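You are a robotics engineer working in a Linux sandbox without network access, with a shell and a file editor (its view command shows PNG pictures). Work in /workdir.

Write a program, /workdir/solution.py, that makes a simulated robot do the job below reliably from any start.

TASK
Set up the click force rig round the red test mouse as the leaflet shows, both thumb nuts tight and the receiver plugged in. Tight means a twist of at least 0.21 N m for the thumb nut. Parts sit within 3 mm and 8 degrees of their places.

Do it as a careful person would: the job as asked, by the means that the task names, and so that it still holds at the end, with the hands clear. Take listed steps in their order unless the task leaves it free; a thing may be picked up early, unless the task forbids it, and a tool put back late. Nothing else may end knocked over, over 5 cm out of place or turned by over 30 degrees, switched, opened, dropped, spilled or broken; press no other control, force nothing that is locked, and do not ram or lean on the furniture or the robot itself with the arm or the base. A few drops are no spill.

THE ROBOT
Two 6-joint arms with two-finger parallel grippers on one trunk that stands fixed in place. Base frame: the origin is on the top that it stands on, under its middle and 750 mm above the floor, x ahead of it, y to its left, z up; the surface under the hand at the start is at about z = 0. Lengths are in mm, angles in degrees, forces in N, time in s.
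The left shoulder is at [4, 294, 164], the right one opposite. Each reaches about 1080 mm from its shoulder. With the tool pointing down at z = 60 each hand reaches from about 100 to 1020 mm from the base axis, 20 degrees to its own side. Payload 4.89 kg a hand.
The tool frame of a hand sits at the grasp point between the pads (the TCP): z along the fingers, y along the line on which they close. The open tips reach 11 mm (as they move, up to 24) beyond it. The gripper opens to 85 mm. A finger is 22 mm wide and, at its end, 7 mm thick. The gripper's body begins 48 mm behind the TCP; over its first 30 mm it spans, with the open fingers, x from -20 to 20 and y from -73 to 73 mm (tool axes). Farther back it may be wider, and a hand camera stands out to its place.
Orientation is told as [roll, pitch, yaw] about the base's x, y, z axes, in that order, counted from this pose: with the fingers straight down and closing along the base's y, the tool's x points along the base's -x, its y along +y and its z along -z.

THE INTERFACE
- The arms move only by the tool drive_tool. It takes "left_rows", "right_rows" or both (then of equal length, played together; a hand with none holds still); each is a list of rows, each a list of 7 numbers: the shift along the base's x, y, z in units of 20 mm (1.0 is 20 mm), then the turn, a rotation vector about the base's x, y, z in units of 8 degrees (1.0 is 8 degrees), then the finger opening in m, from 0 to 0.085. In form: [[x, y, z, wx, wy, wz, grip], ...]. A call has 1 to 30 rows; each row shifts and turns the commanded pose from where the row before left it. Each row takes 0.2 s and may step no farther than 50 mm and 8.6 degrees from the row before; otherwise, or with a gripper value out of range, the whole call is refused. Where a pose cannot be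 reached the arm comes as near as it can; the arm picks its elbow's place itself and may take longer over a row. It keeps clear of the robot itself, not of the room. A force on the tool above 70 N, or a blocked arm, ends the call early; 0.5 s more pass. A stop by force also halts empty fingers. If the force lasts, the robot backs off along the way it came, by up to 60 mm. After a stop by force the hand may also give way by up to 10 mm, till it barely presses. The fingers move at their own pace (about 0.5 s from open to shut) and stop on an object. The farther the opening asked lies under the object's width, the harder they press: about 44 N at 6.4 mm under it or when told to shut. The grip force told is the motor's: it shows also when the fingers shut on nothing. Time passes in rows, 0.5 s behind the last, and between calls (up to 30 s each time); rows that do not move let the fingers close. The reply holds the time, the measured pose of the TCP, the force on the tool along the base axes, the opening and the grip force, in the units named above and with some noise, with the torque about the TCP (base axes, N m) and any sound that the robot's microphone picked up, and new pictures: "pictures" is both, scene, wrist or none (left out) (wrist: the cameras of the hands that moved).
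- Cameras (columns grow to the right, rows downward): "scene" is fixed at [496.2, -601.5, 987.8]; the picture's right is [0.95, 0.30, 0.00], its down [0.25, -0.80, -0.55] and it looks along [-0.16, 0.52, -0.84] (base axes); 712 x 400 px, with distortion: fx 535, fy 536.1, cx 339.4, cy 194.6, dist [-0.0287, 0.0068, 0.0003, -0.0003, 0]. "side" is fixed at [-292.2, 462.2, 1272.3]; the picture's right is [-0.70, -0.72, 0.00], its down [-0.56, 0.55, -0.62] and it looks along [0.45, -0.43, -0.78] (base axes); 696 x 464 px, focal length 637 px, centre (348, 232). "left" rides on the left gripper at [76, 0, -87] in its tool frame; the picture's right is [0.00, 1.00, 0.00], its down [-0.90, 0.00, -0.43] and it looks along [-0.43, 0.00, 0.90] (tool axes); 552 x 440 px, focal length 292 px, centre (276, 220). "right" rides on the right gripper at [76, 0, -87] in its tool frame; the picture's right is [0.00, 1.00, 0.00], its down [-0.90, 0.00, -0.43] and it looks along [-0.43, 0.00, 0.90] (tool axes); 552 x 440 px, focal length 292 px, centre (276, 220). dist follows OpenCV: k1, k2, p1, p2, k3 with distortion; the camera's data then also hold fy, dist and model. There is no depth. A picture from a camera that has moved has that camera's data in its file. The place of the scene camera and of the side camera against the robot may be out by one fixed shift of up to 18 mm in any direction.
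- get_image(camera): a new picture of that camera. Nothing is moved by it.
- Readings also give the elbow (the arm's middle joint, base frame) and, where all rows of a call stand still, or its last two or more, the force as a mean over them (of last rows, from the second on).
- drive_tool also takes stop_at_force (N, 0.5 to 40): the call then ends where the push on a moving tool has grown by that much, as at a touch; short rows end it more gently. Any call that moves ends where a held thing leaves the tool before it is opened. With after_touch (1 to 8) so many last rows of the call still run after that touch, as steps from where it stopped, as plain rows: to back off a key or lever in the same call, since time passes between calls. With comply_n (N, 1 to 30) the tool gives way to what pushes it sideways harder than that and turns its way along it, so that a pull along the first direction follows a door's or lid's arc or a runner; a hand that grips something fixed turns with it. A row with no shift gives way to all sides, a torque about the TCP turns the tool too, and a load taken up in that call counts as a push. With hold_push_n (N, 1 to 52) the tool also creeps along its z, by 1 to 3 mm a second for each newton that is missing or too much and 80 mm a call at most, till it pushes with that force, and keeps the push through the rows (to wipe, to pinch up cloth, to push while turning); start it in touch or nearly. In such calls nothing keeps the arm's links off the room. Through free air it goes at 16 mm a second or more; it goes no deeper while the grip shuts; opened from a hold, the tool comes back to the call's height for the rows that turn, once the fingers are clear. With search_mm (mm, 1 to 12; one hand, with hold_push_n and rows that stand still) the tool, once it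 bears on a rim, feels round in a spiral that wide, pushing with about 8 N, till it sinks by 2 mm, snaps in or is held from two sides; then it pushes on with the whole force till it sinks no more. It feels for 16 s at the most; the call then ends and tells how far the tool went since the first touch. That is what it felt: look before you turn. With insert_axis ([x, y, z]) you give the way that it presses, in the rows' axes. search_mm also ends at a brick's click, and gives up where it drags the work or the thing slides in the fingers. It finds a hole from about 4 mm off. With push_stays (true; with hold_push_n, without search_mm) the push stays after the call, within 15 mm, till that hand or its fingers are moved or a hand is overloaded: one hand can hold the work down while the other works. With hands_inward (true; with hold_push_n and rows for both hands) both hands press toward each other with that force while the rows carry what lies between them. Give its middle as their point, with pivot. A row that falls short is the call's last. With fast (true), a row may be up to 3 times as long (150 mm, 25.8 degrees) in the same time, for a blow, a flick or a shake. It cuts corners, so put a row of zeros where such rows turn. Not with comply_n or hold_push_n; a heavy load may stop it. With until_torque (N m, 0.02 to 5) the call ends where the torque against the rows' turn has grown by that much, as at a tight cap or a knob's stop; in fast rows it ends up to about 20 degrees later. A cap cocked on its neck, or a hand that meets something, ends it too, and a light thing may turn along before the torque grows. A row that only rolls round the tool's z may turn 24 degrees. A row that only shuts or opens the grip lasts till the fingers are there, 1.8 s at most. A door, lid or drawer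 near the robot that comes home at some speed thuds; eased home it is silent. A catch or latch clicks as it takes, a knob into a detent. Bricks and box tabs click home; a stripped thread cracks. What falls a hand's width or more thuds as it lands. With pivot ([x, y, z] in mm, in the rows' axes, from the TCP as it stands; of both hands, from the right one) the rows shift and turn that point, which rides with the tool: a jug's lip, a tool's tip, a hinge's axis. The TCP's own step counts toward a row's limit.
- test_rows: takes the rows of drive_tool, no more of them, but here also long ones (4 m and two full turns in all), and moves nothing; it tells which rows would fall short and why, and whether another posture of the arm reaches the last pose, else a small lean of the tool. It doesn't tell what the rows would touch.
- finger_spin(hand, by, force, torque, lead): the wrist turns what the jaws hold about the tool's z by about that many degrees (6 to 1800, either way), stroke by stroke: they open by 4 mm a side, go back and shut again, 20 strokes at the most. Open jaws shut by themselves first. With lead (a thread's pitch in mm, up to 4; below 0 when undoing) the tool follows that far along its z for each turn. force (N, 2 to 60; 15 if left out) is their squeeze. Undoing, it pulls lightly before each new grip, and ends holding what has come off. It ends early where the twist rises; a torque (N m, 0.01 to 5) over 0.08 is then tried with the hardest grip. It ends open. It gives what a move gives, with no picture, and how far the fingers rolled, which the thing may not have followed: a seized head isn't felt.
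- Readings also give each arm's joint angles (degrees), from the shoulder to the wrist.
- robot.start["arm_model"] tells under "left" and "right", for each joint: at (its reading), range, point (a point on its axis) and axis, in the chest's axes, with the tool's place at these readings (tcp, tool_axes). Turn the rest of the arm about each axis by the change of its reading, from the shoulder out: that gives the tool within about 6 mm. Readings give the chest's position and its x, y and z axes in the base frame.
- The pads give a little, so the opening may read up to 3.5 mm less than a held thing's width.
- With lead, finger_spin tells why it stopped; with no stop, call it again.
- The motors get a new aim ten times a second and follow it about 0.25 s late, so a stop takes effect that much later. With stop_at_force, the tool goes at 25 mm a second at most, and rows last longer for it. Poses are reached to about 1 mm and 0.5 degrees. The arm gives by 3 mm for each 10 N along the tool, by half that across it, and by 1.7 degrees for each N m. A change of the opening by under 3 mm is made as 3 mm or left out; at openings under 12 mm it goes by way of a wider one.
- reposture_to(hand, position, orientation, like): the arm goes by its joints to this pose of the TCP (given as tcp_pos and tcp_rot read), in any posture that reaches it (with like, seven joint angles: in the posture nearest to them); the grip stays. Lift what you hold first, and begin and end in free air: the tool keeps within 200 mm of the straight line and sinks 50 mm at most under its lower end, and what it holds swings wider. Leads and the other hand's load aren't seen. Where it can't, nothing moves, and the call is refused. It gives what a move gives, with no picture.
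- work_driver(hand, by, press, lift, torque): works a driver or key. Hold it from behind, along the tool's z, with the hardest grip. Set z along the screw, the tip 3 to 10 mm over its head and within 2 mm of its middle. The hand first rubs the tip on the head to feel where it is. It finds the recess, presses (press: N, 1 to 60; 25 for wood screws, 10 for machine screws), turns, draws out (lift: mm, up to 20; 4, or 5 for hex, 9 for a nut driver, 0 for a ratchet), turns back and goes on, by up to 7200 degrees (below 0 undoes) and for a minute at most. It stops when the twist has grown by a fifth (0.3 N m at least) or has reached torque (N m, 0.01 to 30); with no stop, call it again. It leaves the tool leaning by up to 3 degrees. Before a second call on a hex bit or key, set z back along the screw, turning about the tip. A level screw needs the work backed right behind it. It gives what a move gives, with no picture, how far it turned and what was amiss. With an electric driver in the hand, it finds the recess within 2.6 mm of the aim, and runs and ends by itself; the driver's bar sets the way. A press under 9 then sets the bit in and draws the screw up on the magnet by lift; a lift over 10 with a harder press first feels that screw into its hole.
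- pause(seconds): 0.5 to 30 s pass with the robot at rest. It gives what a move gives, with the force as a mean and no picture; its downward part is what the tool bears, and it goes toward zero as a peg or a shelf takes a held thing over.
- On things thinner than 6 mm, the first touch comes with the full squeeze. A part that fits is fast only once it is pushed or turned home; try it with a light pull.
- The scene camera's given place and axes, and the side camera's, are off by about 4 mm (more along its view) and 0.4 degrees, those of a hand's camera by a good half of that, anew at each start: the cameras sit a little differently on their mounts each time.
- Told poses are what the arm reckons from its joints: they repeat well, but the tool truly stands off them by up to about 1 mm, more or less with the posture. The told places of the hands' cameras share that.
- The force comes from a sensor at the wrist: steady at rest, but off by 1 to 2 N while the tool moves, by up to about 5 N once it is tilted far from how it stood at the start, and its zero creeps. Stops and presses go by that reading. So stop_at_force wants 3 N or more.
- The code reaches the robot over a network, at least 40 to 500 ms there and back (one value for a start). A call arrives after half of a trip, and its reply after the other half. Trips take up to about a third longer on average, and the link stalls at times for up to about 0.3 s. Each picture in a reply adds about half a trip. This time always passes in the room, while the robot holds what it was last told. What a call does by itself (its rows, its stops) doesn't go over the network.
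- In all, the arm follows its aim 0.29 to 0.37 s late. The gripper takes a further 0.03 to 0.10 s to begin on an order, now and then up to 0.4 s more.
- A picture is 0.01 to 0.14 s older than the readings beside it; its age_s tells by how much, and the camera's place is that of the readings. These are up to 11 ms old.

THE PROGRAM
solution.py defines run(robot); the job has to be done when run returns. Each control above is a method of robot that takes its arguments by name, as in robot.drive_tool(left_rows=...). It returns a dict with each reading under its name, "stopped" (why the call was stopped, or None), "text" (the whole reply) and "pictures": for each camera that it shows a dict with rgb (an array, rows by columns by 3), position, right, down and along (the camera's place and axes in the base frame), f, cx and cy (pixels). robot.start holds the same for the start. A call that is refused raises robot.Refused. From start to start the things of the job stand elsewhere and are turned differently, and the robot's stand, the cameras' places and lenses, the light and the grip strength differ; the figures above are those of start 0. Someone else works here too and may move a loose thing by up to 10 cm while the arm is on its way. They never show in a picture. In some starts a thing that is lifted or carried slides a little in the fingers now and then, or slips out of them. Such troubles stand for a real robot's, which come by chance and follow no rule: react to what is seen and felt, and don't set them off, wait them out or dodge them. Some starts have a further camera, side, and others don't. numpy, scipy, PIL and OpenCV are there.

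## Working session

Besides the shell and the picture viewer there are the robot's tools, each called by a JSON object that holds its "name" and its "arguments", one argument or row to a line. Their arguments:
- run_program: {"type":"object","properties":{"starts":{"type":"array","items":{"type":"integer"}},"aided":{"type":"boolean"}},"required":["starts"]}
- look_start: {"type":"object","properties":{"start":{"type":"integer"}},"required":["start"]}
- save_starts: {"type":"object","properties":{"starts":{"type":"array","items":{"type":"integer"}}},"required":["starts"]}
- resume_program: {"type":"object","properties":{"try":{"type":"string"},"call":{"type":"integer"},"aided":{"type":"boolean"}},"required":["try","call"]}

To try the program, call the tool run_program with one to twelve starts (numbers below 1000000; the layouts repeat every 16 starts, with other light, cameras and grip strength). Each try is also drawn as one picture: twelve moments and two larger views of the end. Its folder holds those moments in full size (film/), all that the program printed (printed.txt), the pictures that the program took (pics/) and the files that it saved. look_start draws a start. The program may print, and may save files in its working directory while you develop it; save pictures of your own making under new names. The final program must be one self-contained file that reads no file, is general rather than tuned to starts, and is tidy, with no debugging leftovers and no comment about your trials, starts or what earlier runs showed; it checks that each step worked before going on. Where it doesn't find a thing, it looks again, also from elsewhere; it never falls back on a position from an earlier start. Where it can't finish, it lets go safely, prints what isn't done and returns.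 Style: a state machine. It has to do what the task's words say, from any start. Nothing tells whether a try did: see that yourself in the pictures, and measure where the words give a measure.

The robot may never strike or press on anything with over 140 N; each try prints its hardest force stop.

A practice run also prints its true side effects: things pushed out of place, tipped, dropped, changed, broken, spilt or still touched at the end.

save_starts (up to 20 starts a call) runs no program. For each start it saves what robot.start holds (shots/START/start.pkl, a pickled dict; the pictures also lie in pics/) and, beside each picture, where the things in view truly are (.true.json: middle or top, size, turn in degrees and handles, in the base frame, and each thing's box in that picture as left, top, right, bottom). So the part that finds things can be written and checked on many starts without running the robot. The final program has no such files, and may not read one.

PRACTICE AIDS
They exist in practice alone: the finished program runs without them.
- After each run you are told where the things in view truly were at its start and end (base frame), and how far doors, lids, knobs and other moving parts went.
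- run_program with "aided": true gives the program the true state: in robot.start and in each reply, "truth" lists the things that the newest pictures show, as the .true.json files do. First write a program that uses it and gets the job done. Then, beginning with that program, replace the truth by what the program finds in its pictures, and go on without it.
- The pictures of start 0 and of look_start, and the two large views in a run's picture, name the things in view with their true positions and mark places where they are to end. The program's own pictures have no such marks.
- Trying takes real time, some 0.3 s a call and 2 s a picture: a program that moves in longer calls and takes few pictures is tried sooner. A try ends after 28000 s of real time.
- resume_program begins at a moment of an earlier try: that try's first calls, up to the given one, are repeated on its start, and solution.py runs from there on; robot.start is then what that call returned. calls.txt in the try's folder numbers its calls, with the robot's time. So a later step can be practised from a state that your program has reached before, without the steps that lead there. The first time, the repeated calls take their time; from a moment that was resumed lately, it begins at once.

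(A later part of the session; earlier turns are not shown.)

```bash
cd /workdir && cat nt.sh nb.sh top.py; sh nt.sh 018_start1 512 608 170; python top.py 018_start1 510 610
```

```text
# nt.sh run from to
awk -v a=$2 -v b=$3 '$1>=a && $1<=b' /workdir/runs/$1/notes.txt | grep -v -E "^[0-9]+ (choose|grasp|carry|align|insert|release|tighten|verify)$" | sed 's/  */ /g; s/\[ /[/g; s/ \]/]/g' | cut -c1-${4:-230}
# brief notes: nb.sh run from to [extra exclude]
sh /workdir/nt.sh $1 $2 $3 ${5:-130} | grep -v -E "^[0-9]+ (rig|seen|shut|lower|enter|plan|recover|plug_in|set_down|${4:-zzz})" | sed -E 's/held still \[([0-9.]+).*/held \1/; s/the (left|right) arm stopped on its way: stopped in//; s/; the commanded.*//; s/the (left|right) tool went since the first touch://' | awk '/approach|adjust|inspect|search$/{print ""} {printf "%s | ", $0} END{print ""}'
exec(open('dev.py').read())
d=sys.argv[1];a,b=int(sys.argv[2]),int(sys.argv[3]);L,C=run_of(d);last=None
P=[p for k,p,s in pickle.load(open(f'runs/{d}/scene.pkl','rb'))['fittings'] if k=='plate'][0][:2,3];P=np.round(P/10)*10
for i,(n,kw,e) in enumerate(L):
    if e['pictures'] and a<=i<=b:
        s=[(t['name'].split()[-1][:4],*(np.array(t['centre'])-(*P,0)).astype(int).tolist(),'/%d'%(t['yaw'] if 'mouse' in t['name'] else t['tilt'])) for t in e['truth'] if t['centre'][2]>62 and 'nut' not in t['name'] or 'mouse' in t['name']]
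        if s and s!=last:print(i,' | '.join(' '.join(map(str,x)) for x in s));last=s
514 rig [0.24 0. -0.25] -0.05 0.37 441
514 on weight [2.78 -1.13 -0.91] 4.6 0.72
514 RES 1 [0.6 1.4] 0.25 [-0.3 -1.] [3. -1. -0.7] [4. -2.] b:25 15 66/4 p:26 15 74/4 w:28 14 93/4
514 adjust
514 take_off
516 rig [0.18 0.14 0.26] 0.15 0.57 191
518 pinch left 22.0 [0.69 0.59 1.4]
525 held moved [0.29 0.37 0.26 0.63] [-4.35 -0. 5.09] 10.41
525 TROUBLE the part has slid in the fingers
525 recover
532 held still [0.85 0.74 0.68 0.64] [0. 0. 0.] 0.0
532 set_down
536 down [1.04 0.09 -0.32] [0.1 -0.1 1.6]
544 rig [0.43 0.1 -0.01] -0.1 0.47 505
544 on plunger [-1.09 -0.65 -2.23] 8.01 0.75
549 rig [0.04 0.3 -0.18] -0.06 0.37 439
549 on plunger [0.09 -1.39 -3.48] 1.62 0.62
549 adjust
549 true_up
551 rig [0.2 0.42 0.09] 0.15 0.3 197
556 pinch 6.0 -0.04 [0.51 0.4 1.33]
560 rig [0.27 0.06 0.02] 0.06 0.47 252
565 pinch 6.0 -0.14 [-0.18 0.34 1.52]
571 rig [0.23 0.13 0.09] 0.03 0.49 511
571 on plunger [0.07 -1.14 -1.03] 2.9 0.54
571 weight 1 approach
571 plan left [181.31 -78.86 9.] [181.31 -78.86 27.] [-0. 0. 27.] True 0.74 36.0
573 seen [-0.21 -0.34 0.] 0.84 0.0
577 shut 21.6 22 [-0.2 -0.2 -0.6] [-0.35 0.28 1.93] 35.2
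578 grip [0.04 -0. -0.68] 0.86 73
584 held still [0.87 0.75 0.7 0.67] [-0. -0. 0.] 0.0
584 rig [0.72 0.85 0.94] -0.06 0.46 487
584 on plunger [-0.39 -1.36 0.2] 0.26 0.43
584 guide [-0.38 -1.84 -0.55] [-0.21 -1.57 -0.55] 0.54 110
584 enter
588 in True [-0.33 0.03 -4.81] [-0.3 0.4 2.3]
588 lower
589 down True [-1.4 -3.36 18.55] [-0.4 0.5 2.3]
589 balance
591 lean [1.18 1.78 1.56] [-2.6 0.8 11.7]
594 lean [0.97 1.56 -0.65] [-3.4 1.1 1.]
601 rig [0.2 0.11 -0.11] 0.12 0.51 458
601 on weight [-1.27 0.36 -5.99] 2.09 0.75
606 rig [-0.02 0.17 -0.34] 0.0 0.35 422
606 on weight [-1.23 0.35 -4.98] 1.9 0.68
606 RES 1 [0.9 1.1] 0.7 [0.1 -1.1] [-1.3 0.4 -5.5] [-2. -1.] b:25 15 65/0 p:25 15 69/2 w:24 15 88/2
606 adjust
606 take_off
608 rig [0.74 0.34 0.96] 0.14 0.55 199
512 mous -3 0 30 /-90 | bush 25 -15 65 /0 | plun 25 -16 74 /1 | bush 25 15 66 /4 | plun 26 15 74 /4 | weig 28 14 93 /4
523 mous -3 0 30 /-91 | bush 25 -15 65 /0 | plun 26 -15 74 /2 | bush 25 15 66 /5 | plun 25 14 72 /8 | weig -208 -5 64 /11
525 mous -3 0 30 /-91 | bush 25 -15 65 /0 | plun 26 -15 74 /2 | bush 25 15 66 /5 | plun 25 14 72 /8 | weig -152 -5 65 /11
530 mous -3 0 30 /-91 | bush 25 -15 65 /0 | plun 26 -15 74 /2 | bush 25 15 66 /5 | plun 25 14 72 /8 | weig -209 1 70 /1
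532 mous -3 0 30 /-91 | bush 25 -15 65 /0 | plun 26 -15 74 /2 | bush 25 15 66 /5 | plun 25 14 72 /8 | weig -152 1 69 /1
539 mous -3 0 30 /-91 | bush 25 -15 65 /0 | plun 26 -15 74 /2 | bush 25 15 66 /5 | plun 25 14 72 /8
560 mous -3 -1 30 /-91 | bush 25 -15 65 /1 | plun 25 -15 74 /4 | bush 23 15 66 /8 | plun 23 14 71 /11
569 mous -6 -2 30 /-94 | bush 26 -13 67 /16 | plun 27 -12 73 /16 | bush 25 15 65 /4 | plun 25 14 70 /7
582 mous -6 -2 30 /-94 | bush 26 -13 67 /16 | plun 27 -12 73 /16 | bush 25 15 65 /4 | plun 25 14 70 /7 | weig 0 0 136 /0
584 mous -6 -2 30 /-94 | bush 26 -13 67 /16 | plun 27 -12 73 /16 | bush 25 15 65 /4 | plun 25 14 70 /7 | weig 49 28 135 /0
599 mous -7 -3 30 /-97 | bush 26 -13 68 /18 | plun 27 -12 72 /20 | bush 25 15 65 /0 | plun 25 15 69 /2 | weig 24 15 88 /2
```

```bash
cd /workdir && grep -A7 " take_off" runs/018_*/notes.txt | grep -E "pinch|held|TROUBLE" | cut -c10-150
```

```text
start1/notes.txt-518  pinch left 22.0 [0.69 0.59 1.4 ]
start1/notes.txt-525  held moved [0.29 0.37 0.26 0.63] [-4.35 -0.    5.09] 10.41
start1/notes.txt-525 TROUBLE the part has slid in the fingers
start1/notes.txt-610  pinch left 21.6 [-0.14  0.19  1.49]
start1/notes.txt-617  held sunk [0.05 0.74 0.68 0.64] [ 0.03 -0.01  5.57] 0.0
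start1/notes.txt-617 TROUBLE the part has slid in the fingers
start1/notes.txt-706  pinch left 21.6 [0.03 0.27 1.69]
start1/notes.txt-713  held sunk [0.05 0.75 0.7  0.66] [0.01 0.03 5.91] 0.0
start1/notes.txt-713 TROUBLE the part has slid in the fingers
start1/notes.txt-828  pinch left 22.0 [-0.52 -0.27  1.3 ]
start1/notes.txt-835  held sunk [0.22 0.68 0.62 0.63] [0.   0.01 3.02] 0.0
start1/notes.txt-835 TROUBLE the part has slid in the fingers
start13/notes.txt-505  pinch right 20.3 [ 0.3  -0.04  1.1 ]
start13/notes.txt-512  held still [0.87 0.75 0.69 0.65] [ 0. -0. -0.] 0.0
start13/notes.txt-586  pinch right 21.7 [ 0.4  -0.62  0.44]
start13/notes.txt-593  held moved [0.07 0.56 0.34 0.62] [-3.25  0.    1.07] -0.33
start13/notes.txt-593 TROUBLE the part has slid in the fingers
start14/notes.txt-574  pinch left 21.9 [0.46 0.54 0.64]
start14/notes.txt-581  held sunk [0.11 0.69 0.63 0.58] [-0.01  0.01  3.43] 0.0
start14/notes.txt-581 TROUBLE the part has slid in the fingers
start14/notes.txt-690  pinch left 21.6 [1.19 0.6  0.8 ]
start14/notes.txt-692 TROUBLE the weight does not come off
start15/notes.txt-545  pinch left 21.3 [0.54 0.42 1.11]
start15/notes.txt-552  held still [0.78 0.65 0.58 0.6 ] [ 0. -0. -0.] 0.0
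start15/notes.txt-625  pinch left 21.7 [0.77 0.58 1.11]
start15/notes.txt-632  held still [0.78 0.69 0.64 0.6 ] [0. 0. 0.] 0.0
start15/notes.txt-707  pinch left 22.0 [0.52 1.31 1.46]
start15/notes.txt-714  held still [0.8  0.68 0.62 0.6 ] [-0.  0. -0.] 0.0
start15/notes.txt-819  pinch left 22.0 [0.84 0.9  1.43]
start15/notes.txt-826  held still [0.78 0.68 0.64 0.6 ] [-0.  0.  0.] 0.0
start15/notes.txt-900  pinch left 20.5 [0.77 0.88 1.16]
start15/notes.txt-907  held sunk [0.12 0.69 0.63 0.6 ] [-0.01  0.01  3.09] 0.0
start15/notes.txt-907 TROUBLE the part has slid in the fingers
start5/notes.txt-541  pinch left 20.5 [-0.05 -0.37 -1.36]
start5/notes.txt-548  held still [0.84 0.73 0.67 0.63] [ 0.  0. -0.] 0.0
start5/notes.txt-620  pinch left 20.5 [ 0.09 -0.07 -1.08]
start5/notes.txt-627  held still [0.87 0.73 0.66 0.66] [-0. -0. -0.] 0.0
start5/notes.txt-701  pinch left 21.7 [-0.34  0.25 -1.51]
start5/notes.txt-708  held still [0.88 0.75 0.7  0.66] [-0.  0.  0.] 0.0
start5/notes.txt-810  pinch left 20.5 [ 0.33 -0.17 -1.74]
start5/notes.txt-817  held sunk [0.12 0.73 0.67 0.65] [-0.01 -0.    3.75] 0.0
start5/notes.txt-817 TROUBLE the part has slid in the fingers
start6/notes.txt-628  pinch right 21.6 [ 0.47  0.2  -0.82]
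start6/notes.txt-635  held still [0.74 0.64 0.42 0.68] [-0. -0. -0.] 0.0
start6/notes.txt-725  pinch right 20.3 [ 0.02  0.56 -0.7 ]
start6/notes.txt-732  held sunk [0.08 0.76 0.7  0.7 ] [-0.    0.01 -2.95] 0.0
start6/notes.txt-811  pinch right 22.1 [ 0.29  0.84 -0.67]
start6/notes.txt-818  held still [0.89 0.77 0.7  0.67] [0. 0. 0.] 0.0
start6/notes.txt-970  pinch right 21.6 [ 1.35  0.46 -2.03]
start6/notes.txt-977  held still [0.89 0.78 0.72 0.69] [-0. -0.  0.] 0.0
start6/notes.txt-1054  pinch right 20.3 [ 1.36  0.95 -1.95]
start6/notes.txt-1061  held still [0.86 0.76 0.72 0.69] [-0.  0.  0.] 0.0
start7/notes.txt-511  pinch left 21.2 [-0.4   0.03 -0.72]
start7/notes.txt-518  held moved [0.07 0.49 0.43 0.62] [ 2.87 -0.    1.12] -1.14
start7/notes.txt-518 TROUBLE the part has slid in the fingers
start7/notes.txt-598  pinch left 21.6 [-0.58  0.14 -0.32]
start7/notes.txt-605  held moved [0.14 0.63 0.56 0.64] [1.44 0.   0.71] -1.17
start7/notes.txt-683  pinch left 22.1 [-0.62  0.12 -0.62]
start7/notes.txt-690  held moved [0.1  0.58 0.51 0.62] [1.84 0.   0.7 ] -0.58
start7/notes.txt-800  pinch left 21.6 [-0.6   0.37 -0.6 ]
start7/notes.txt-807  held sunk [0.12 0.64 0.57 0.61] [-0.01  0.01  3.78] 0.0
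start7/notes.txt-807 TROUBLE the part has slid in the fingers
start7/notes.txt-890  pinch left 20.4 [-0.37  0.64 -0.45]
start7/notes.txt-897  held moved [0.12 0.62 0.56 0.64] [1.72 0.   0.49] -0.37
start7/notes.txt-969  pinch left 21.6 [-0.53  0.14 -0.37]
start7/notes.txt-976  held moved [0.11 0.55 0.49 0.6 ] [1.78 0.   1.14] -2.65
start9/notes.txt-525  pinch right 22.0 [-0.42  0.38  0.45]
start9/notes.txt-532  held still [0.8  0.71 0.65 0.61] [ 0.  0. -0.] 0.0
start9/notes.txt-607  pinch right 20.5 [-0.61  0.44  0.3 ]
start9/notes.txt-614  held still [0.87 0.74 0.68 0.66] [-0.  0.  0.] 0.0
start9/notes.txt-690  pinch right 21.6 [-0.33  0.28  0.08]
start9/notes.txt-697  held still [0.84 0.71 0.64 0.63] [ 0. -0.  0.] 0.0
start9/notes.txt-844  pinch right 21.6 [-0.97  0.37 -0.09]
start9/notes.txt-851  held moved [0.05 0.59 0.33 0.65] [-2.95  0.    0.45] 0.72
start9/notes.txt-851 TROUBLE the part has slid in the fingers
start9/notes.txt-933  pinch right 20.5 [-0.73  0.47  0.41]
start9/notes.txt-940  held moved [0.14 0.64 0.57 0.65] [-2.56 -0.    1.21] 0.95
start9/notes.txt-1016  pinch right 20.5 [-0.48  0.57 -0.23]
start9/notes.txt-1023  held still [0.85 0.73 0.68 0.65] [ 0. -0.  0.] 0.0
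```

```bash
cd /workdir && cat > w1.py <<'E'
import re,glob
for f in sorted(glob.glob('runs/018_*/notes.txt')):
    buf={}
    for l in open(f):
        w=l.split()
        if len(w)<3:continue
        l2=re.sub(r'\s+',' ',' '.join(w[2:])).replace('[ ','[').replace(' ]',']')
        if w[1]=='plan':buf={'plan':w[2][0]+re.findall(r'\[.*?\]',l2)[2]}
        if w[1]=='grip':buf['g']=re.findall(r'\[.*?\]',l2)[0]
        if w[1]=='guide':buf['gd']=re.findall(r'\[.*?\]',l2)[0]
        if w[1]=='in':buf['in']=buf.get('in','')+w[2][0]
        if w[1]=='down':buf['in']=buf.get('in','')+'d'+w[2][0]
        if w[1]=='lean':buf['l']=buf.get('l','')+re.findall(r'\[.*?\]',l2)[0]
        if w[1]=='RES':
            b=re.findall(r'\[.*?\]',l2);print(f[14:16],w[0],w[2],b[0],l2.split(']')[1].split()[0],b[2],'|',*buf.values())
E
python w1.py | grep -v "^1/ [6-9]"
```

```text
1/ 514 1 [0.6 1.4] 0.25 [3. -1. -0.7] | l[0. 0. 27.] [-0.58 0. 0.09] [0.18 -2.57 -1.16] FdF [2.61 1.1 0.7][1.22 0.25 1.08]
13 500 1 [1.7 1.] 0.7 [0.3 1.2 -0.1] | l[0. 0. 27.] [0.18 -0. 0.43] [0.89 0.91 -1.01] FdF [1.1 2.04 1.13][0.55 1.2 0.71]
13 582 1 [1.2 0.9] 0.7 [1.6 1. 0.2] | r[0. 0. 27.] [0.21 0. -0.27] [0.31 0.75 -0.16] FdF [2.08 1.25 0.44][0.28 0.4 1.13]
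14 569 1 [0.8 1.5] 0.7 [0.6 0.4 -0.4] | r[0. 0. 27.] [0.32 0. -0.13] [1.05 1.24 -1.05] FdF [2.06 1.28 1.39][0.54 0.92 1.17]
14 686 1 [1.6 1.2] 0.7 [1.3 -3.6 -0.8] | l[0. 0. 27.] [0.14 -0. 0.45] [-1.6 -4.49 -1.83] TTTTTFdF [1.62 1.62 1.19][0.37 1.34 0.48]
15 541 1 [1.6 1.3] 0.25 [0.6 -3. -0.6] | l[0. 0. 27.] [0.2 0. 0.72] [-1.82 0.96 0.25] FdF [1.58 0.54 1.03][0.71 0.19 1.12]
15 621 1 [1. 1.1] 0.7 [1.1 1.8 -0.2] | l[-0. 0. 27.] [-0.39 -0. 0.25] [1.05 1.08 0.04] FdF [1.9 2.25 0.4][1.1 1.2 1.09]
15 703 1 [0.4 1.6] 0.7 [0.8 1.2 0.1] | l[0. 0. 27.] [-0.38 -0. 0.67] [1.78 0.92 0.11] FdF [1.29 1.13 1.34][0.15 0.72 0.82]
15 783 1 [1.1 0.9] 0.7 [1.1 1. -0.] | l[-0. 0. 27.] [-0.05 -0. 0.79] [1.2 1.84 0.21] FdF [1.74 1.74 0.98][0.9 1.1 0.86]
15 815 2 [0. 1.7] 0.7 [0.4 -1.1 0.9] | l[0. 0. 27.] [-0.17 0. -0.14] [0.8 4.93 0.01] FdF [1.14 -2.06 1.46][0.25 -1.14 1.55]
15 896 2 [1.3 0.7] 0.25 [1. -1.2 0.4] | l[0. 0. 27.] [0.16 -0. -0.17] [1.06 -0.5 0.42] FdF [2.12 -1. 1.51][1.23 -0.9 1.3]
5/ 537 1 [0.4 1.1] 0.7 [2. -0. -0.1] | l[8.35 0. 26.63] [0.25 0. -0.21] [0.53 -0.2 -0.76] FdF [2.01 1.59 1.4][0.39 0.52 0.81]
5/ 616 1 [1.7 0.2] 0.7 [0.3 1.5 0.4] | l[0. 0. 27.] [-0.43 -0. -0.26] [-0.55 1.36 0.04] FdF [1.73 1.28 1.51][1.07 0.92 1.2]
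5/ 697 1 [0.1 0.5] 0.25 [0.9 0.6 -0.] | l[0. 0. 27.] [0.36 0. 0.31] [0.48 1.68 0.06] FdF [2.71 0.76 1.3][0.94 0.77 1.19]
5/ 774 1 [0.4 0.6] 0.7 [0.6 0.4 0.1] | l[0. 0. 27.] [-0.23 -0. 0.16] [0.94 1.55 0.45] FdF [1.53 1.49 0.76][0.59 0.95 0.75]
5/ 806 2 [0.8 0.5] 0.7 [1.1 -1.3 0.4] | l[0. 0. 27.] [-0.26 -0. -0.29] [-1.59 -0.77 -0.32] FdF [1.97 -2.04 0.88][1.05 -1.22 1.17]
6/ 623 1 [0.1 0.7] 0.7 [0.9 0.4 -0.1] | l[0. 0. 27.] [-0.4 -0. 0.56] [0.36 -1.27 -0.23] FdF [2.08 1.67 2.15][0.94 0.93 1.83]
6/ 721 1 [0.5 1.3] 0.25 [4.5 2.6 -0.2] | r[0. 0. 27.] [0.39 -0. -0.22] [0.38 0.24 -1.95] FdF [2.29 0.13 1.12][1.32 0.48 0.4]
6/ 807 1 [0.2 0.7] 0.25 [4. 2.7 -0.4] | r[-0. 0. 27.] [0.06 0. 0.78] [-3.66 0.75 -2.12] TFdF [2.51 0.93 1.15][0.64 0.54 0.83]
6/ 888 1 [1.2 1.7] 0.7 [3.5 1.6 -0.6] | r[0. 0. 27.] [-0.25 0. 0.32] [-3.63 -1.15 -2.98] FdF [1.82 1.95 1.42][0.28 0.93 1.22]
6/ 965 2 [1.1 0.5] 0.25 [1.6 0.2 0.2] | l[0. 0. 27.] [0.07 0. 0.4] [-5.03 4.51 -0.53] FdF [2. -0.51 1.16][0.78 0.03 1.55]
6/ 1050 2 [0.9 0.6] 0.7 [2.1 -1.4 -0.] | r[0. 0. 27.] [-0.22 0. -0.15] [-0.35 -0.74 -0.87] FdF [1.72 -2.01 1.47][1. -1.02 1.36]
7/ 506 1 [0.6 1.3] 0.7 [2. 0.5 -0.3] | r[0. 0. 27.] [0.5 0. 0.9] [0.1 -1.7 -1.37] FdF [2.18 2.22 0.96][1.07 0.52 1.14]
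7/ 594 1 [0.6 0.2] 0.25 [1.3 0.8 -0.2] | l[0. 0. 27.] [0.29 0. 0.15] [0.98 1.03 -1.04] FdF [1.74 0.85 1.52][1.35 0.79 1.21]
7/ 679 1 [0.9 1.2] 0.7 [0.5 1.9 -0.1] | l[0. 0. 27.] [0.18 -0. 0.45] [-1.4 -1.81 -1.5] FdF [1.26 2.33 0.94][0.05 1.03 1.42]
7/ 763 1 [1.6 1.] 0.7 [0.9 2.2 0.1] | l[0. 0. 27.] [0.81 -0. 0.5] [-0.71 -1.21 -0.96] FdF [1.09 2.14 0.69][0.33 1.33 0.97]
7/ 796 2 [1.6 1.5] 0.25 [0.9 0.4 -0.6] | l[-0. 0. 27.] [-0.11 -0. 1.05] [-2.38 0.16 -1.3] FdF [1.74 -0.43 1.05][0.67 -0.19 0.64]
7/ 886 2 [1.4 0.5] 0.7 [1.1 -1.4 -0.1] | l[-0. 0. 27.] [-0.25 -0. -0.08] [0.29 -1.76 -0.66] FdF [1.42 -1.22 1.19][0.67 -1.27 0.78]
7/ 965 2 [0.3 0.1] 0.25 [1.9 2.9 0.3] | l[0. 0. 27.] [-0.01 0. 0.65] [0.52 -1.82 -0.6] FdF [1.67 -0.72 1.55][0.69 -0.65 1.13]
7/ 1094 2 [0.8 0.] 0.7 [0.9 -1.9 0.2] | l[0. 0. 27.] [-0.19 -0. -0.49] [0.85 -1.21 -0.49] FdF [1.54 -2.01 1.38][0.85 -1.35 1.06]
9/ 521 1 [0.1 0.9] 0.25 [2.2 -0.1 0.8] | r[0. 0. 27.] [0.16 0. 0.95] [1.1 0.37 0.02] FdF [1.94 0.7 1.43][1.18 0.38 1.52]
9/ 603 1 [1.4 1.6] 0.7 [0.9 1.8 0.8] | r[0. 0. 27.] [0.5 -0. 0.35] [1.09 0.96 -0.54] FdF [1.5 1.78 0.52][0.44 1.56 1.21]
9/ 686 1 [0. 1.5] 0.7 [1.5 1.5 0.9] | r[0. 0. 27.] [0.67 0. 0.13] [0.94 1.67 -1.01] FdF [1.89 1.75 0.8][0.69 1.19 0.46]
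9/ 767 1 [1.5 0.] 0.7 [1.7 2.9 0.7] | r[0. 0. 27.] [0.84 -0. -0.6] [0.32 0.72 -0.03] FdF [2.24 1.8 1.19][0.32 0.88 0.76]
9/ 839 2 [1.2 0.] 0.25 [3.3 1. -0.1] | l[7.78 0. 30.28] [-1. 0. -0.48] [-2.77 -2.59 -0.59] FdF [2.7 -0.63 1.03][0.79 -0.82 0.81]
9/ 929 2 [1.2 1.6] 0.7 [1.6 -1.3 0.8] | r[0. 0. 27.] [0.61 0. 0.96] [0.2 -2.36 0.08] FdF [1.81 -2.02 0.39][0.74 -1.05 1.18]
9/ 1012 2 [0.8 1.4] 0.7 [1.3 -0.9 0.2] | r[0. 0. 27.] [0.37 -0. 0.7] [0.2 -1.69 0.87] FdF [1.39 -0.98 1.48][0.92 -1.11 1.27]
9/ 1098 2 [1.6 1.1] 0.7 [1.8 -0.6 0.6] | r[0. 0. 27.] [-0.7 0. 0.95] [0.68 -1.33 0.07] FdF [1.77 -1.24 0.5][1.17 -0.9 1.18]
```

```bash
cd /workdir && python top.py 018_start15 812 900 | sed 's/mous -3 0 30 .-90//; s/bush/b/g; s/plun/p/g; s/weig/w/g'; sh nt.sh 018_start15 836 870 100 | grep -v " rig "; echo; python top.py 018_start5 804 900 | sed 's/mous -3 0 30 .-90//; s/bush/b/g; s/plun/p/g; s/weig/w/g'; sh nt.sh 018_start5 830 870 100 | grep -v " rig "
```

```text
813  | b 25 -15 65 /0 | p 25 16 74 /1 | w 26 15 93 /1 | b 25 15 65 /0 | p 25 -15 75 /2 | w 26 -15 93 /2
824  | b 25 -14 65 /2 | p 26 15 74 /2 | w 26 14 92 /2 | b 25 15 65 /1 | p 26 -15 75 /3 | w -207 1 67 /2
826  | b 25 -14 65 /2 | p 26 15 74 /2 | w 26 14 92 /2 | b 25 15 65 /1 | p 26 -15 75 /3 | w -151 0 67 /2
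834  | b 25 -14 65 /2 | p 26 15 74 /2 | w 26 14 92 /2 | b 25 15 65 /1 | p 26 -15 75 /3
852  | b 25 -15 65 /0 | p 26 15 74 /3 | w 26 14 92 /3 | b 25 15 65 /0 | p 25 -15 75 /1
859  | b 25 -15 65 /0 | p 23 13 71 /13 | w 21 9 89 /13 | b 24 14 66 /10 | p 25 -15 74 /0
872  | b 25 -15 65 /0 | p 23 13 71 /13 | w 21 9 89 /13 | b 24 14 66 /10 | p 25 -15 74 /0 | w -3 -14 136 /0
874  | b 25 -15 65 /0 | p 23 13 71 /13 | w 21 9 89 /13 | b 24 14 66 /10 | p 25 -15 74 /0 | w 53 -14 136 /0
889  | b 25 -15 65 /0 | p 23 13 71 /13 | w 21 9 89 /13 | b 24 14 66 /10 | p 26 -15 75 /1 | w 26 -16 93 /1
839 on plunger [0.53 0.15 0.98] 2.67 0.7
844 on plunger [0.4 -0.05 0.27] 4.78 0.66
844 adjust
844 true_up
848 pinch 6.1 -0.08 [0.09 1.14 1.18]
855 pinch 6.1 -0.11 [1.26 1.05 0.66]
861 on plunger [0.04 -0.8 -0.4] 0.75 0.69
861 weight 2 approach
861 plan left [179.65 -80.65 9.] [179.65 -80.65 27.] [0. 0. 27.] True 1.12 36.0
863 seen [0.03 0.1 0.] 0.82 0.0
867 shut 20.5 22 [0.11 -0.04 -0.1] [1.37 0.8 1.69] 34.4
868 grip [0.16 -0. -0.17] 0.83 67

804  | b 25 -15 65 /1 | p 25 15 74 /1 | w 26 -16 93 /2 | b 25 15 65 /0 | p 25 -15 75 /2 | w 26 15 93 /1
815  | b 25 -15 65 /0 | p 25 15 74 /1 | w -206 1 66 /0 | b 25 15 65 /0 | p 26 -15 75 /2 | w 25 15 93 /1
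817  | b 25 -15 65 /0 | p 25 15 74 /1 | w -150 1 65 /0 | b 25 15 65 /0 | p 26 -15 75 /2 | w 25 15 93 /1
822  | b 25 -15 65 /0 | p 25 15 74 /1 | w -207 1 69 /0 | b 25 15 65 /0 | p 26 -15 75 /2 | w 25 15 93 /1
824  | b 25 -15 65 /0 | p 25 15 74 /1 | w -150 1 69 /0 | b 25 15 65 /0 | p 26 -15 75 /2 | w 25 15 93 /1
832  | b 25 -15 65 /0 | p 25 15 74 /1 | b 25 15 65 /0 | p 26 -15 75 /2 | w 25 15 93 /1
852  | b 25 -15 65 /0 | p 25 13 74 /5 | b 25 14 66 /4 | p 25 -15 75 /1 | w 26 11 93 /5
857  | b 25 -15 65 /0 | p 24 13 71 /13 | b 24 14 66 /10 | p 25 -15 75 /1 | w 22 8 89 /13
880 mous -4 -1 30 /-92 | b 24 -14 65 /2 | p 23 14 71 /11 | b 24 14 66 /9 | p 24 -14 74 /5 | w 19 11 89 /11
898 mous -4 -1 30 /-91 | b 24 -14 65 /0 | p 23 14 71 /11 | b 24 14 66 /9 | p 24 -14 75 /3 | w 20 11 89 /11
837 on plunger [-0.24 -0.58 0.5] 1.64 0.74
842 on plunger [0.33 -0.38 -0.85] 3.25 0.75
842 adjust
842 true_up
848 pinch 6.1 -0.14 [-0.38 0.24 -1.25]
853 TROUBLE the fingers met something on their way down
853 recover
861 on plunger [0.23 -0.71 -0.83] 3.03 0.73
866 on plunger [0.02 -0.42 0.25] 6.99 0.61
866 adjust
866 true_up
```

```bash
cd /workdir && python top.py 018_start13 580 680 | sed 's/mous -3 0 30 .-90//; s/bush/b/g; s/plun/p/g; s/weig/w/g'; sh nt.sh 018_start13 606 650 100 | grep -v " rig "; echo; python top.py 018_start14 600 720 | sed 's/mous -3 0 30 .-90//; s/bush/b/g; s/plun/p/g; s/weig/w/g'; sh nt.sh 018_start14 600 700 100 | grep -v " rig "
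```

```text
580 mous -2 0 30 /-91 | b 24 -16 65 /0 | p 26 16 74 /4 | b 25 15 65 /3 | p 24 -16 75 /3 | w 27 16 93 /4
591 mous -2 0 30 /-91 | b 24 -16 65 /0 | p 25 16 74 /2 | b 25 15 65 /0 | p 24 -16 75 /3 | w -153 1 68 /1
593 mous -2 0 30 /-91 | b 24 -16 65 /0 | p 25 16 74 /2 | b 25 15 65 /0 | p 24 -16 75 /3 | w -210 2 68 /1
598 mous -2 0 30 /-91 | b 24 -16 65 /0 | p 25 16 74 /2 | b 25 15 65 /0 | p 24 -16 75 /3 | w -153 -2 69 /1
600 mous -2 0 30 /-91 | b 24 -16 65 /0 | p 25 16 74 /2 | b 25 15 65 /0 | p 24 -16 75 /3 | w -209 -2 69 /1
608 mous -2 0 30 /-91 | b 24 -16 65 /0 | p 25 16 74 /2 | b 25 15 65 /0 | p 24 -16 75 /3
628 mous -2 0 30 /-91 | b 24 -16 65 /0 | p 25 15 74 /3 | b 25 15 65 /0 | p 24 -16 75 /3
636 mous -2 0 30 /-91 | b 24 -16 65 /0 | p 26 12 72 /17 | b 25 13 67 /15 | p 24 -16 75 /3
655  | b 24 -16 65 /0 | p 26 12 72 /18 | b 25 13 68 /17 | p 24 -16 75 /2
613 on plunger [-0.15 1.16 -0.49] 1.72 0.7
618 on plunger [-0.09 0.75 0.46] 3.18 0.68
618 adjust
618 true_up
624 pinch 6.1 0.09 [0.28 -0.56 0.15]
632 pinch 2.1 0.16 [1.11 -1.22 0.93]
638 on plunger [-0.05 0.7 -1.06] 1.56 0.24
643 on plunger [-0.14 0.15 2.01] 1.21 0.19
648 on plunger [-0.48 0.26 -3.94] 5.48 0.42
648 adjust
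648 true_up

601 mous -3 1 30 /-90 | b 25 -15 65 /0 | p 25 -15 75 /1 | b 25 15 65 /1 | p 26 16 74 /2
617 mous -3 1 30 /-90 | b 25 -15 65 /0 | p 25 -15 74 /1 | b 26 15 65 /0 | p 26 15 74 /3
624 mous -2 1 30 /-91 | b 25 -15 65 /0 | p 25 -15 74 /1 | b 25 16 65 /0 | p 26 16 74 /1
638 mous -2 1 30 /-91 | b 25 -15 65 /0 | p 25 -15 74 /1 | w 1 0 136 /0 | b 25 16 65 /0 | p 26 16 74 /1
640 mous -2 1 30 /-91 | b 25 -15 65 /0 | p 25 -15 74 /1 | w 49 29 136 /0 | b 25 16 65 /0 | p 26 16 74 /1
663 mous -2 1 30 /-91 | b 25 -15 65 /0 | p 25 -16 74 /0 | w 1 1 136 /2 | b 25 15 66 /4 | p 25 14 73 /7
665 mous -2 1 30 /-91 | b 25 -15 65 /0 | p 25 -16 74 /0 | w 49 29 136 /2 | b 25 15 66 /4 | p 25 14 73 /7
679 mous -3 0 30 /-91 | b 25 -15 65 /1 | p 25 -14 74 /4 | w 26 11 92 /5 | b 26 14 66 /5 | p 26 13 73 /5
695 mous -3 0 30 /-91 | b 25 -15 65 /1 | p 25 -14 74 /4 | w 29 16 92 /4 | b 26 15 66 /4 | p 27 16 74 /4
601 on plunger [-0.08 0.38 -1.37] 3.14 0.8
606 on plunger [0.37 0.82 -0.8] 3.63 0.79
606 adjust
606 true_up
613 pinch 6.0 -1.02 [1.18 0.37 0.71]
620 pinch 6.0 0.08 [0.6 0.67 0.75]
626 on plunger [-0.01 0.62 -0.73] 2.02 0.81
626 weight 1 approach
626 plan left [377.36 -337.32 9.] [377.36 -337.32 27.] [0. 0. 27.] True 1.14 36.0
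628 seen [-0.11 1.19 0.] 0.84 0.0
633 shut 21.2 22 [-0.05 -0.17 0.4] [1.11 0.31 1.31] 23.9
634 grip [0.14 -0. 0.45] 0.83 68
640 held still [0.9 0.78 0.72 0.69] [0. -0. 0.] -0.0
640 on plunger [0.19 0.23 -0.68] 5.37 0.76
640 guide [0.55 3.44 -0.84] [-0.17 -2.98 -0.53] 0.76 95
640 enter
645 in True [0.19 0.63 -0.2] [1.4 0.4 1.2]
648 in True [1.09 -1.17 -0.6] [0.9 0.8 1.5]
651 in True [-1.11 1.33 -0.7] [1.2 0.4 1.8]
654 in True [1.69 -1.77 -0.8] [1.3 0.7 1.8]
658 in True [-1.41 1.83 -1.3] [1.6 0.5 0.5]
658 TROUBLE the part does not go in
658 recover
665 held still [0.86 0.74 0.72 0.68] [-0. 0. 0.] -0.0
665 on plunger [-0.35 -0.44 -1.53] 7.02 0.76
665 guide [-1.6 -4.49 -1.83] [0.91 3.56 -1.31] 0.76 96
665 enter
668 in False [0.02 0.14 -5.7] [1.3 0.6 0.5]
668 lower
670 down False [-0.2 0.17 0.58] [1.1 0.5 0.5]
670 balance
672 lean [1.62 1.62 1.19] [0.8 1. 0.7]
674 lean [0.37 1.34 0.48] [1.2 0.6 0.3]
681 on weight [1.64 -3.42 -0.73] 4.82 0.69
686 on weight [1.02 -3.79 -0.84] 5.78 0.79
686 RES 1 [1.6 1.2] 0.7 [-0. 0.6] [1.3 -3.6 -0.8] [2. -5.] b:26 14 66/5 p:26 13 73/5 w:26 11 92/5
686 adjust
686 take_off
690 pinch left 21.6 [1.19 0.6 0.8]
692 TROUBLE the weight does not come off
692 recover
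699 on plunger [0.45 1.24 -0.39] 4.53 0.28
```

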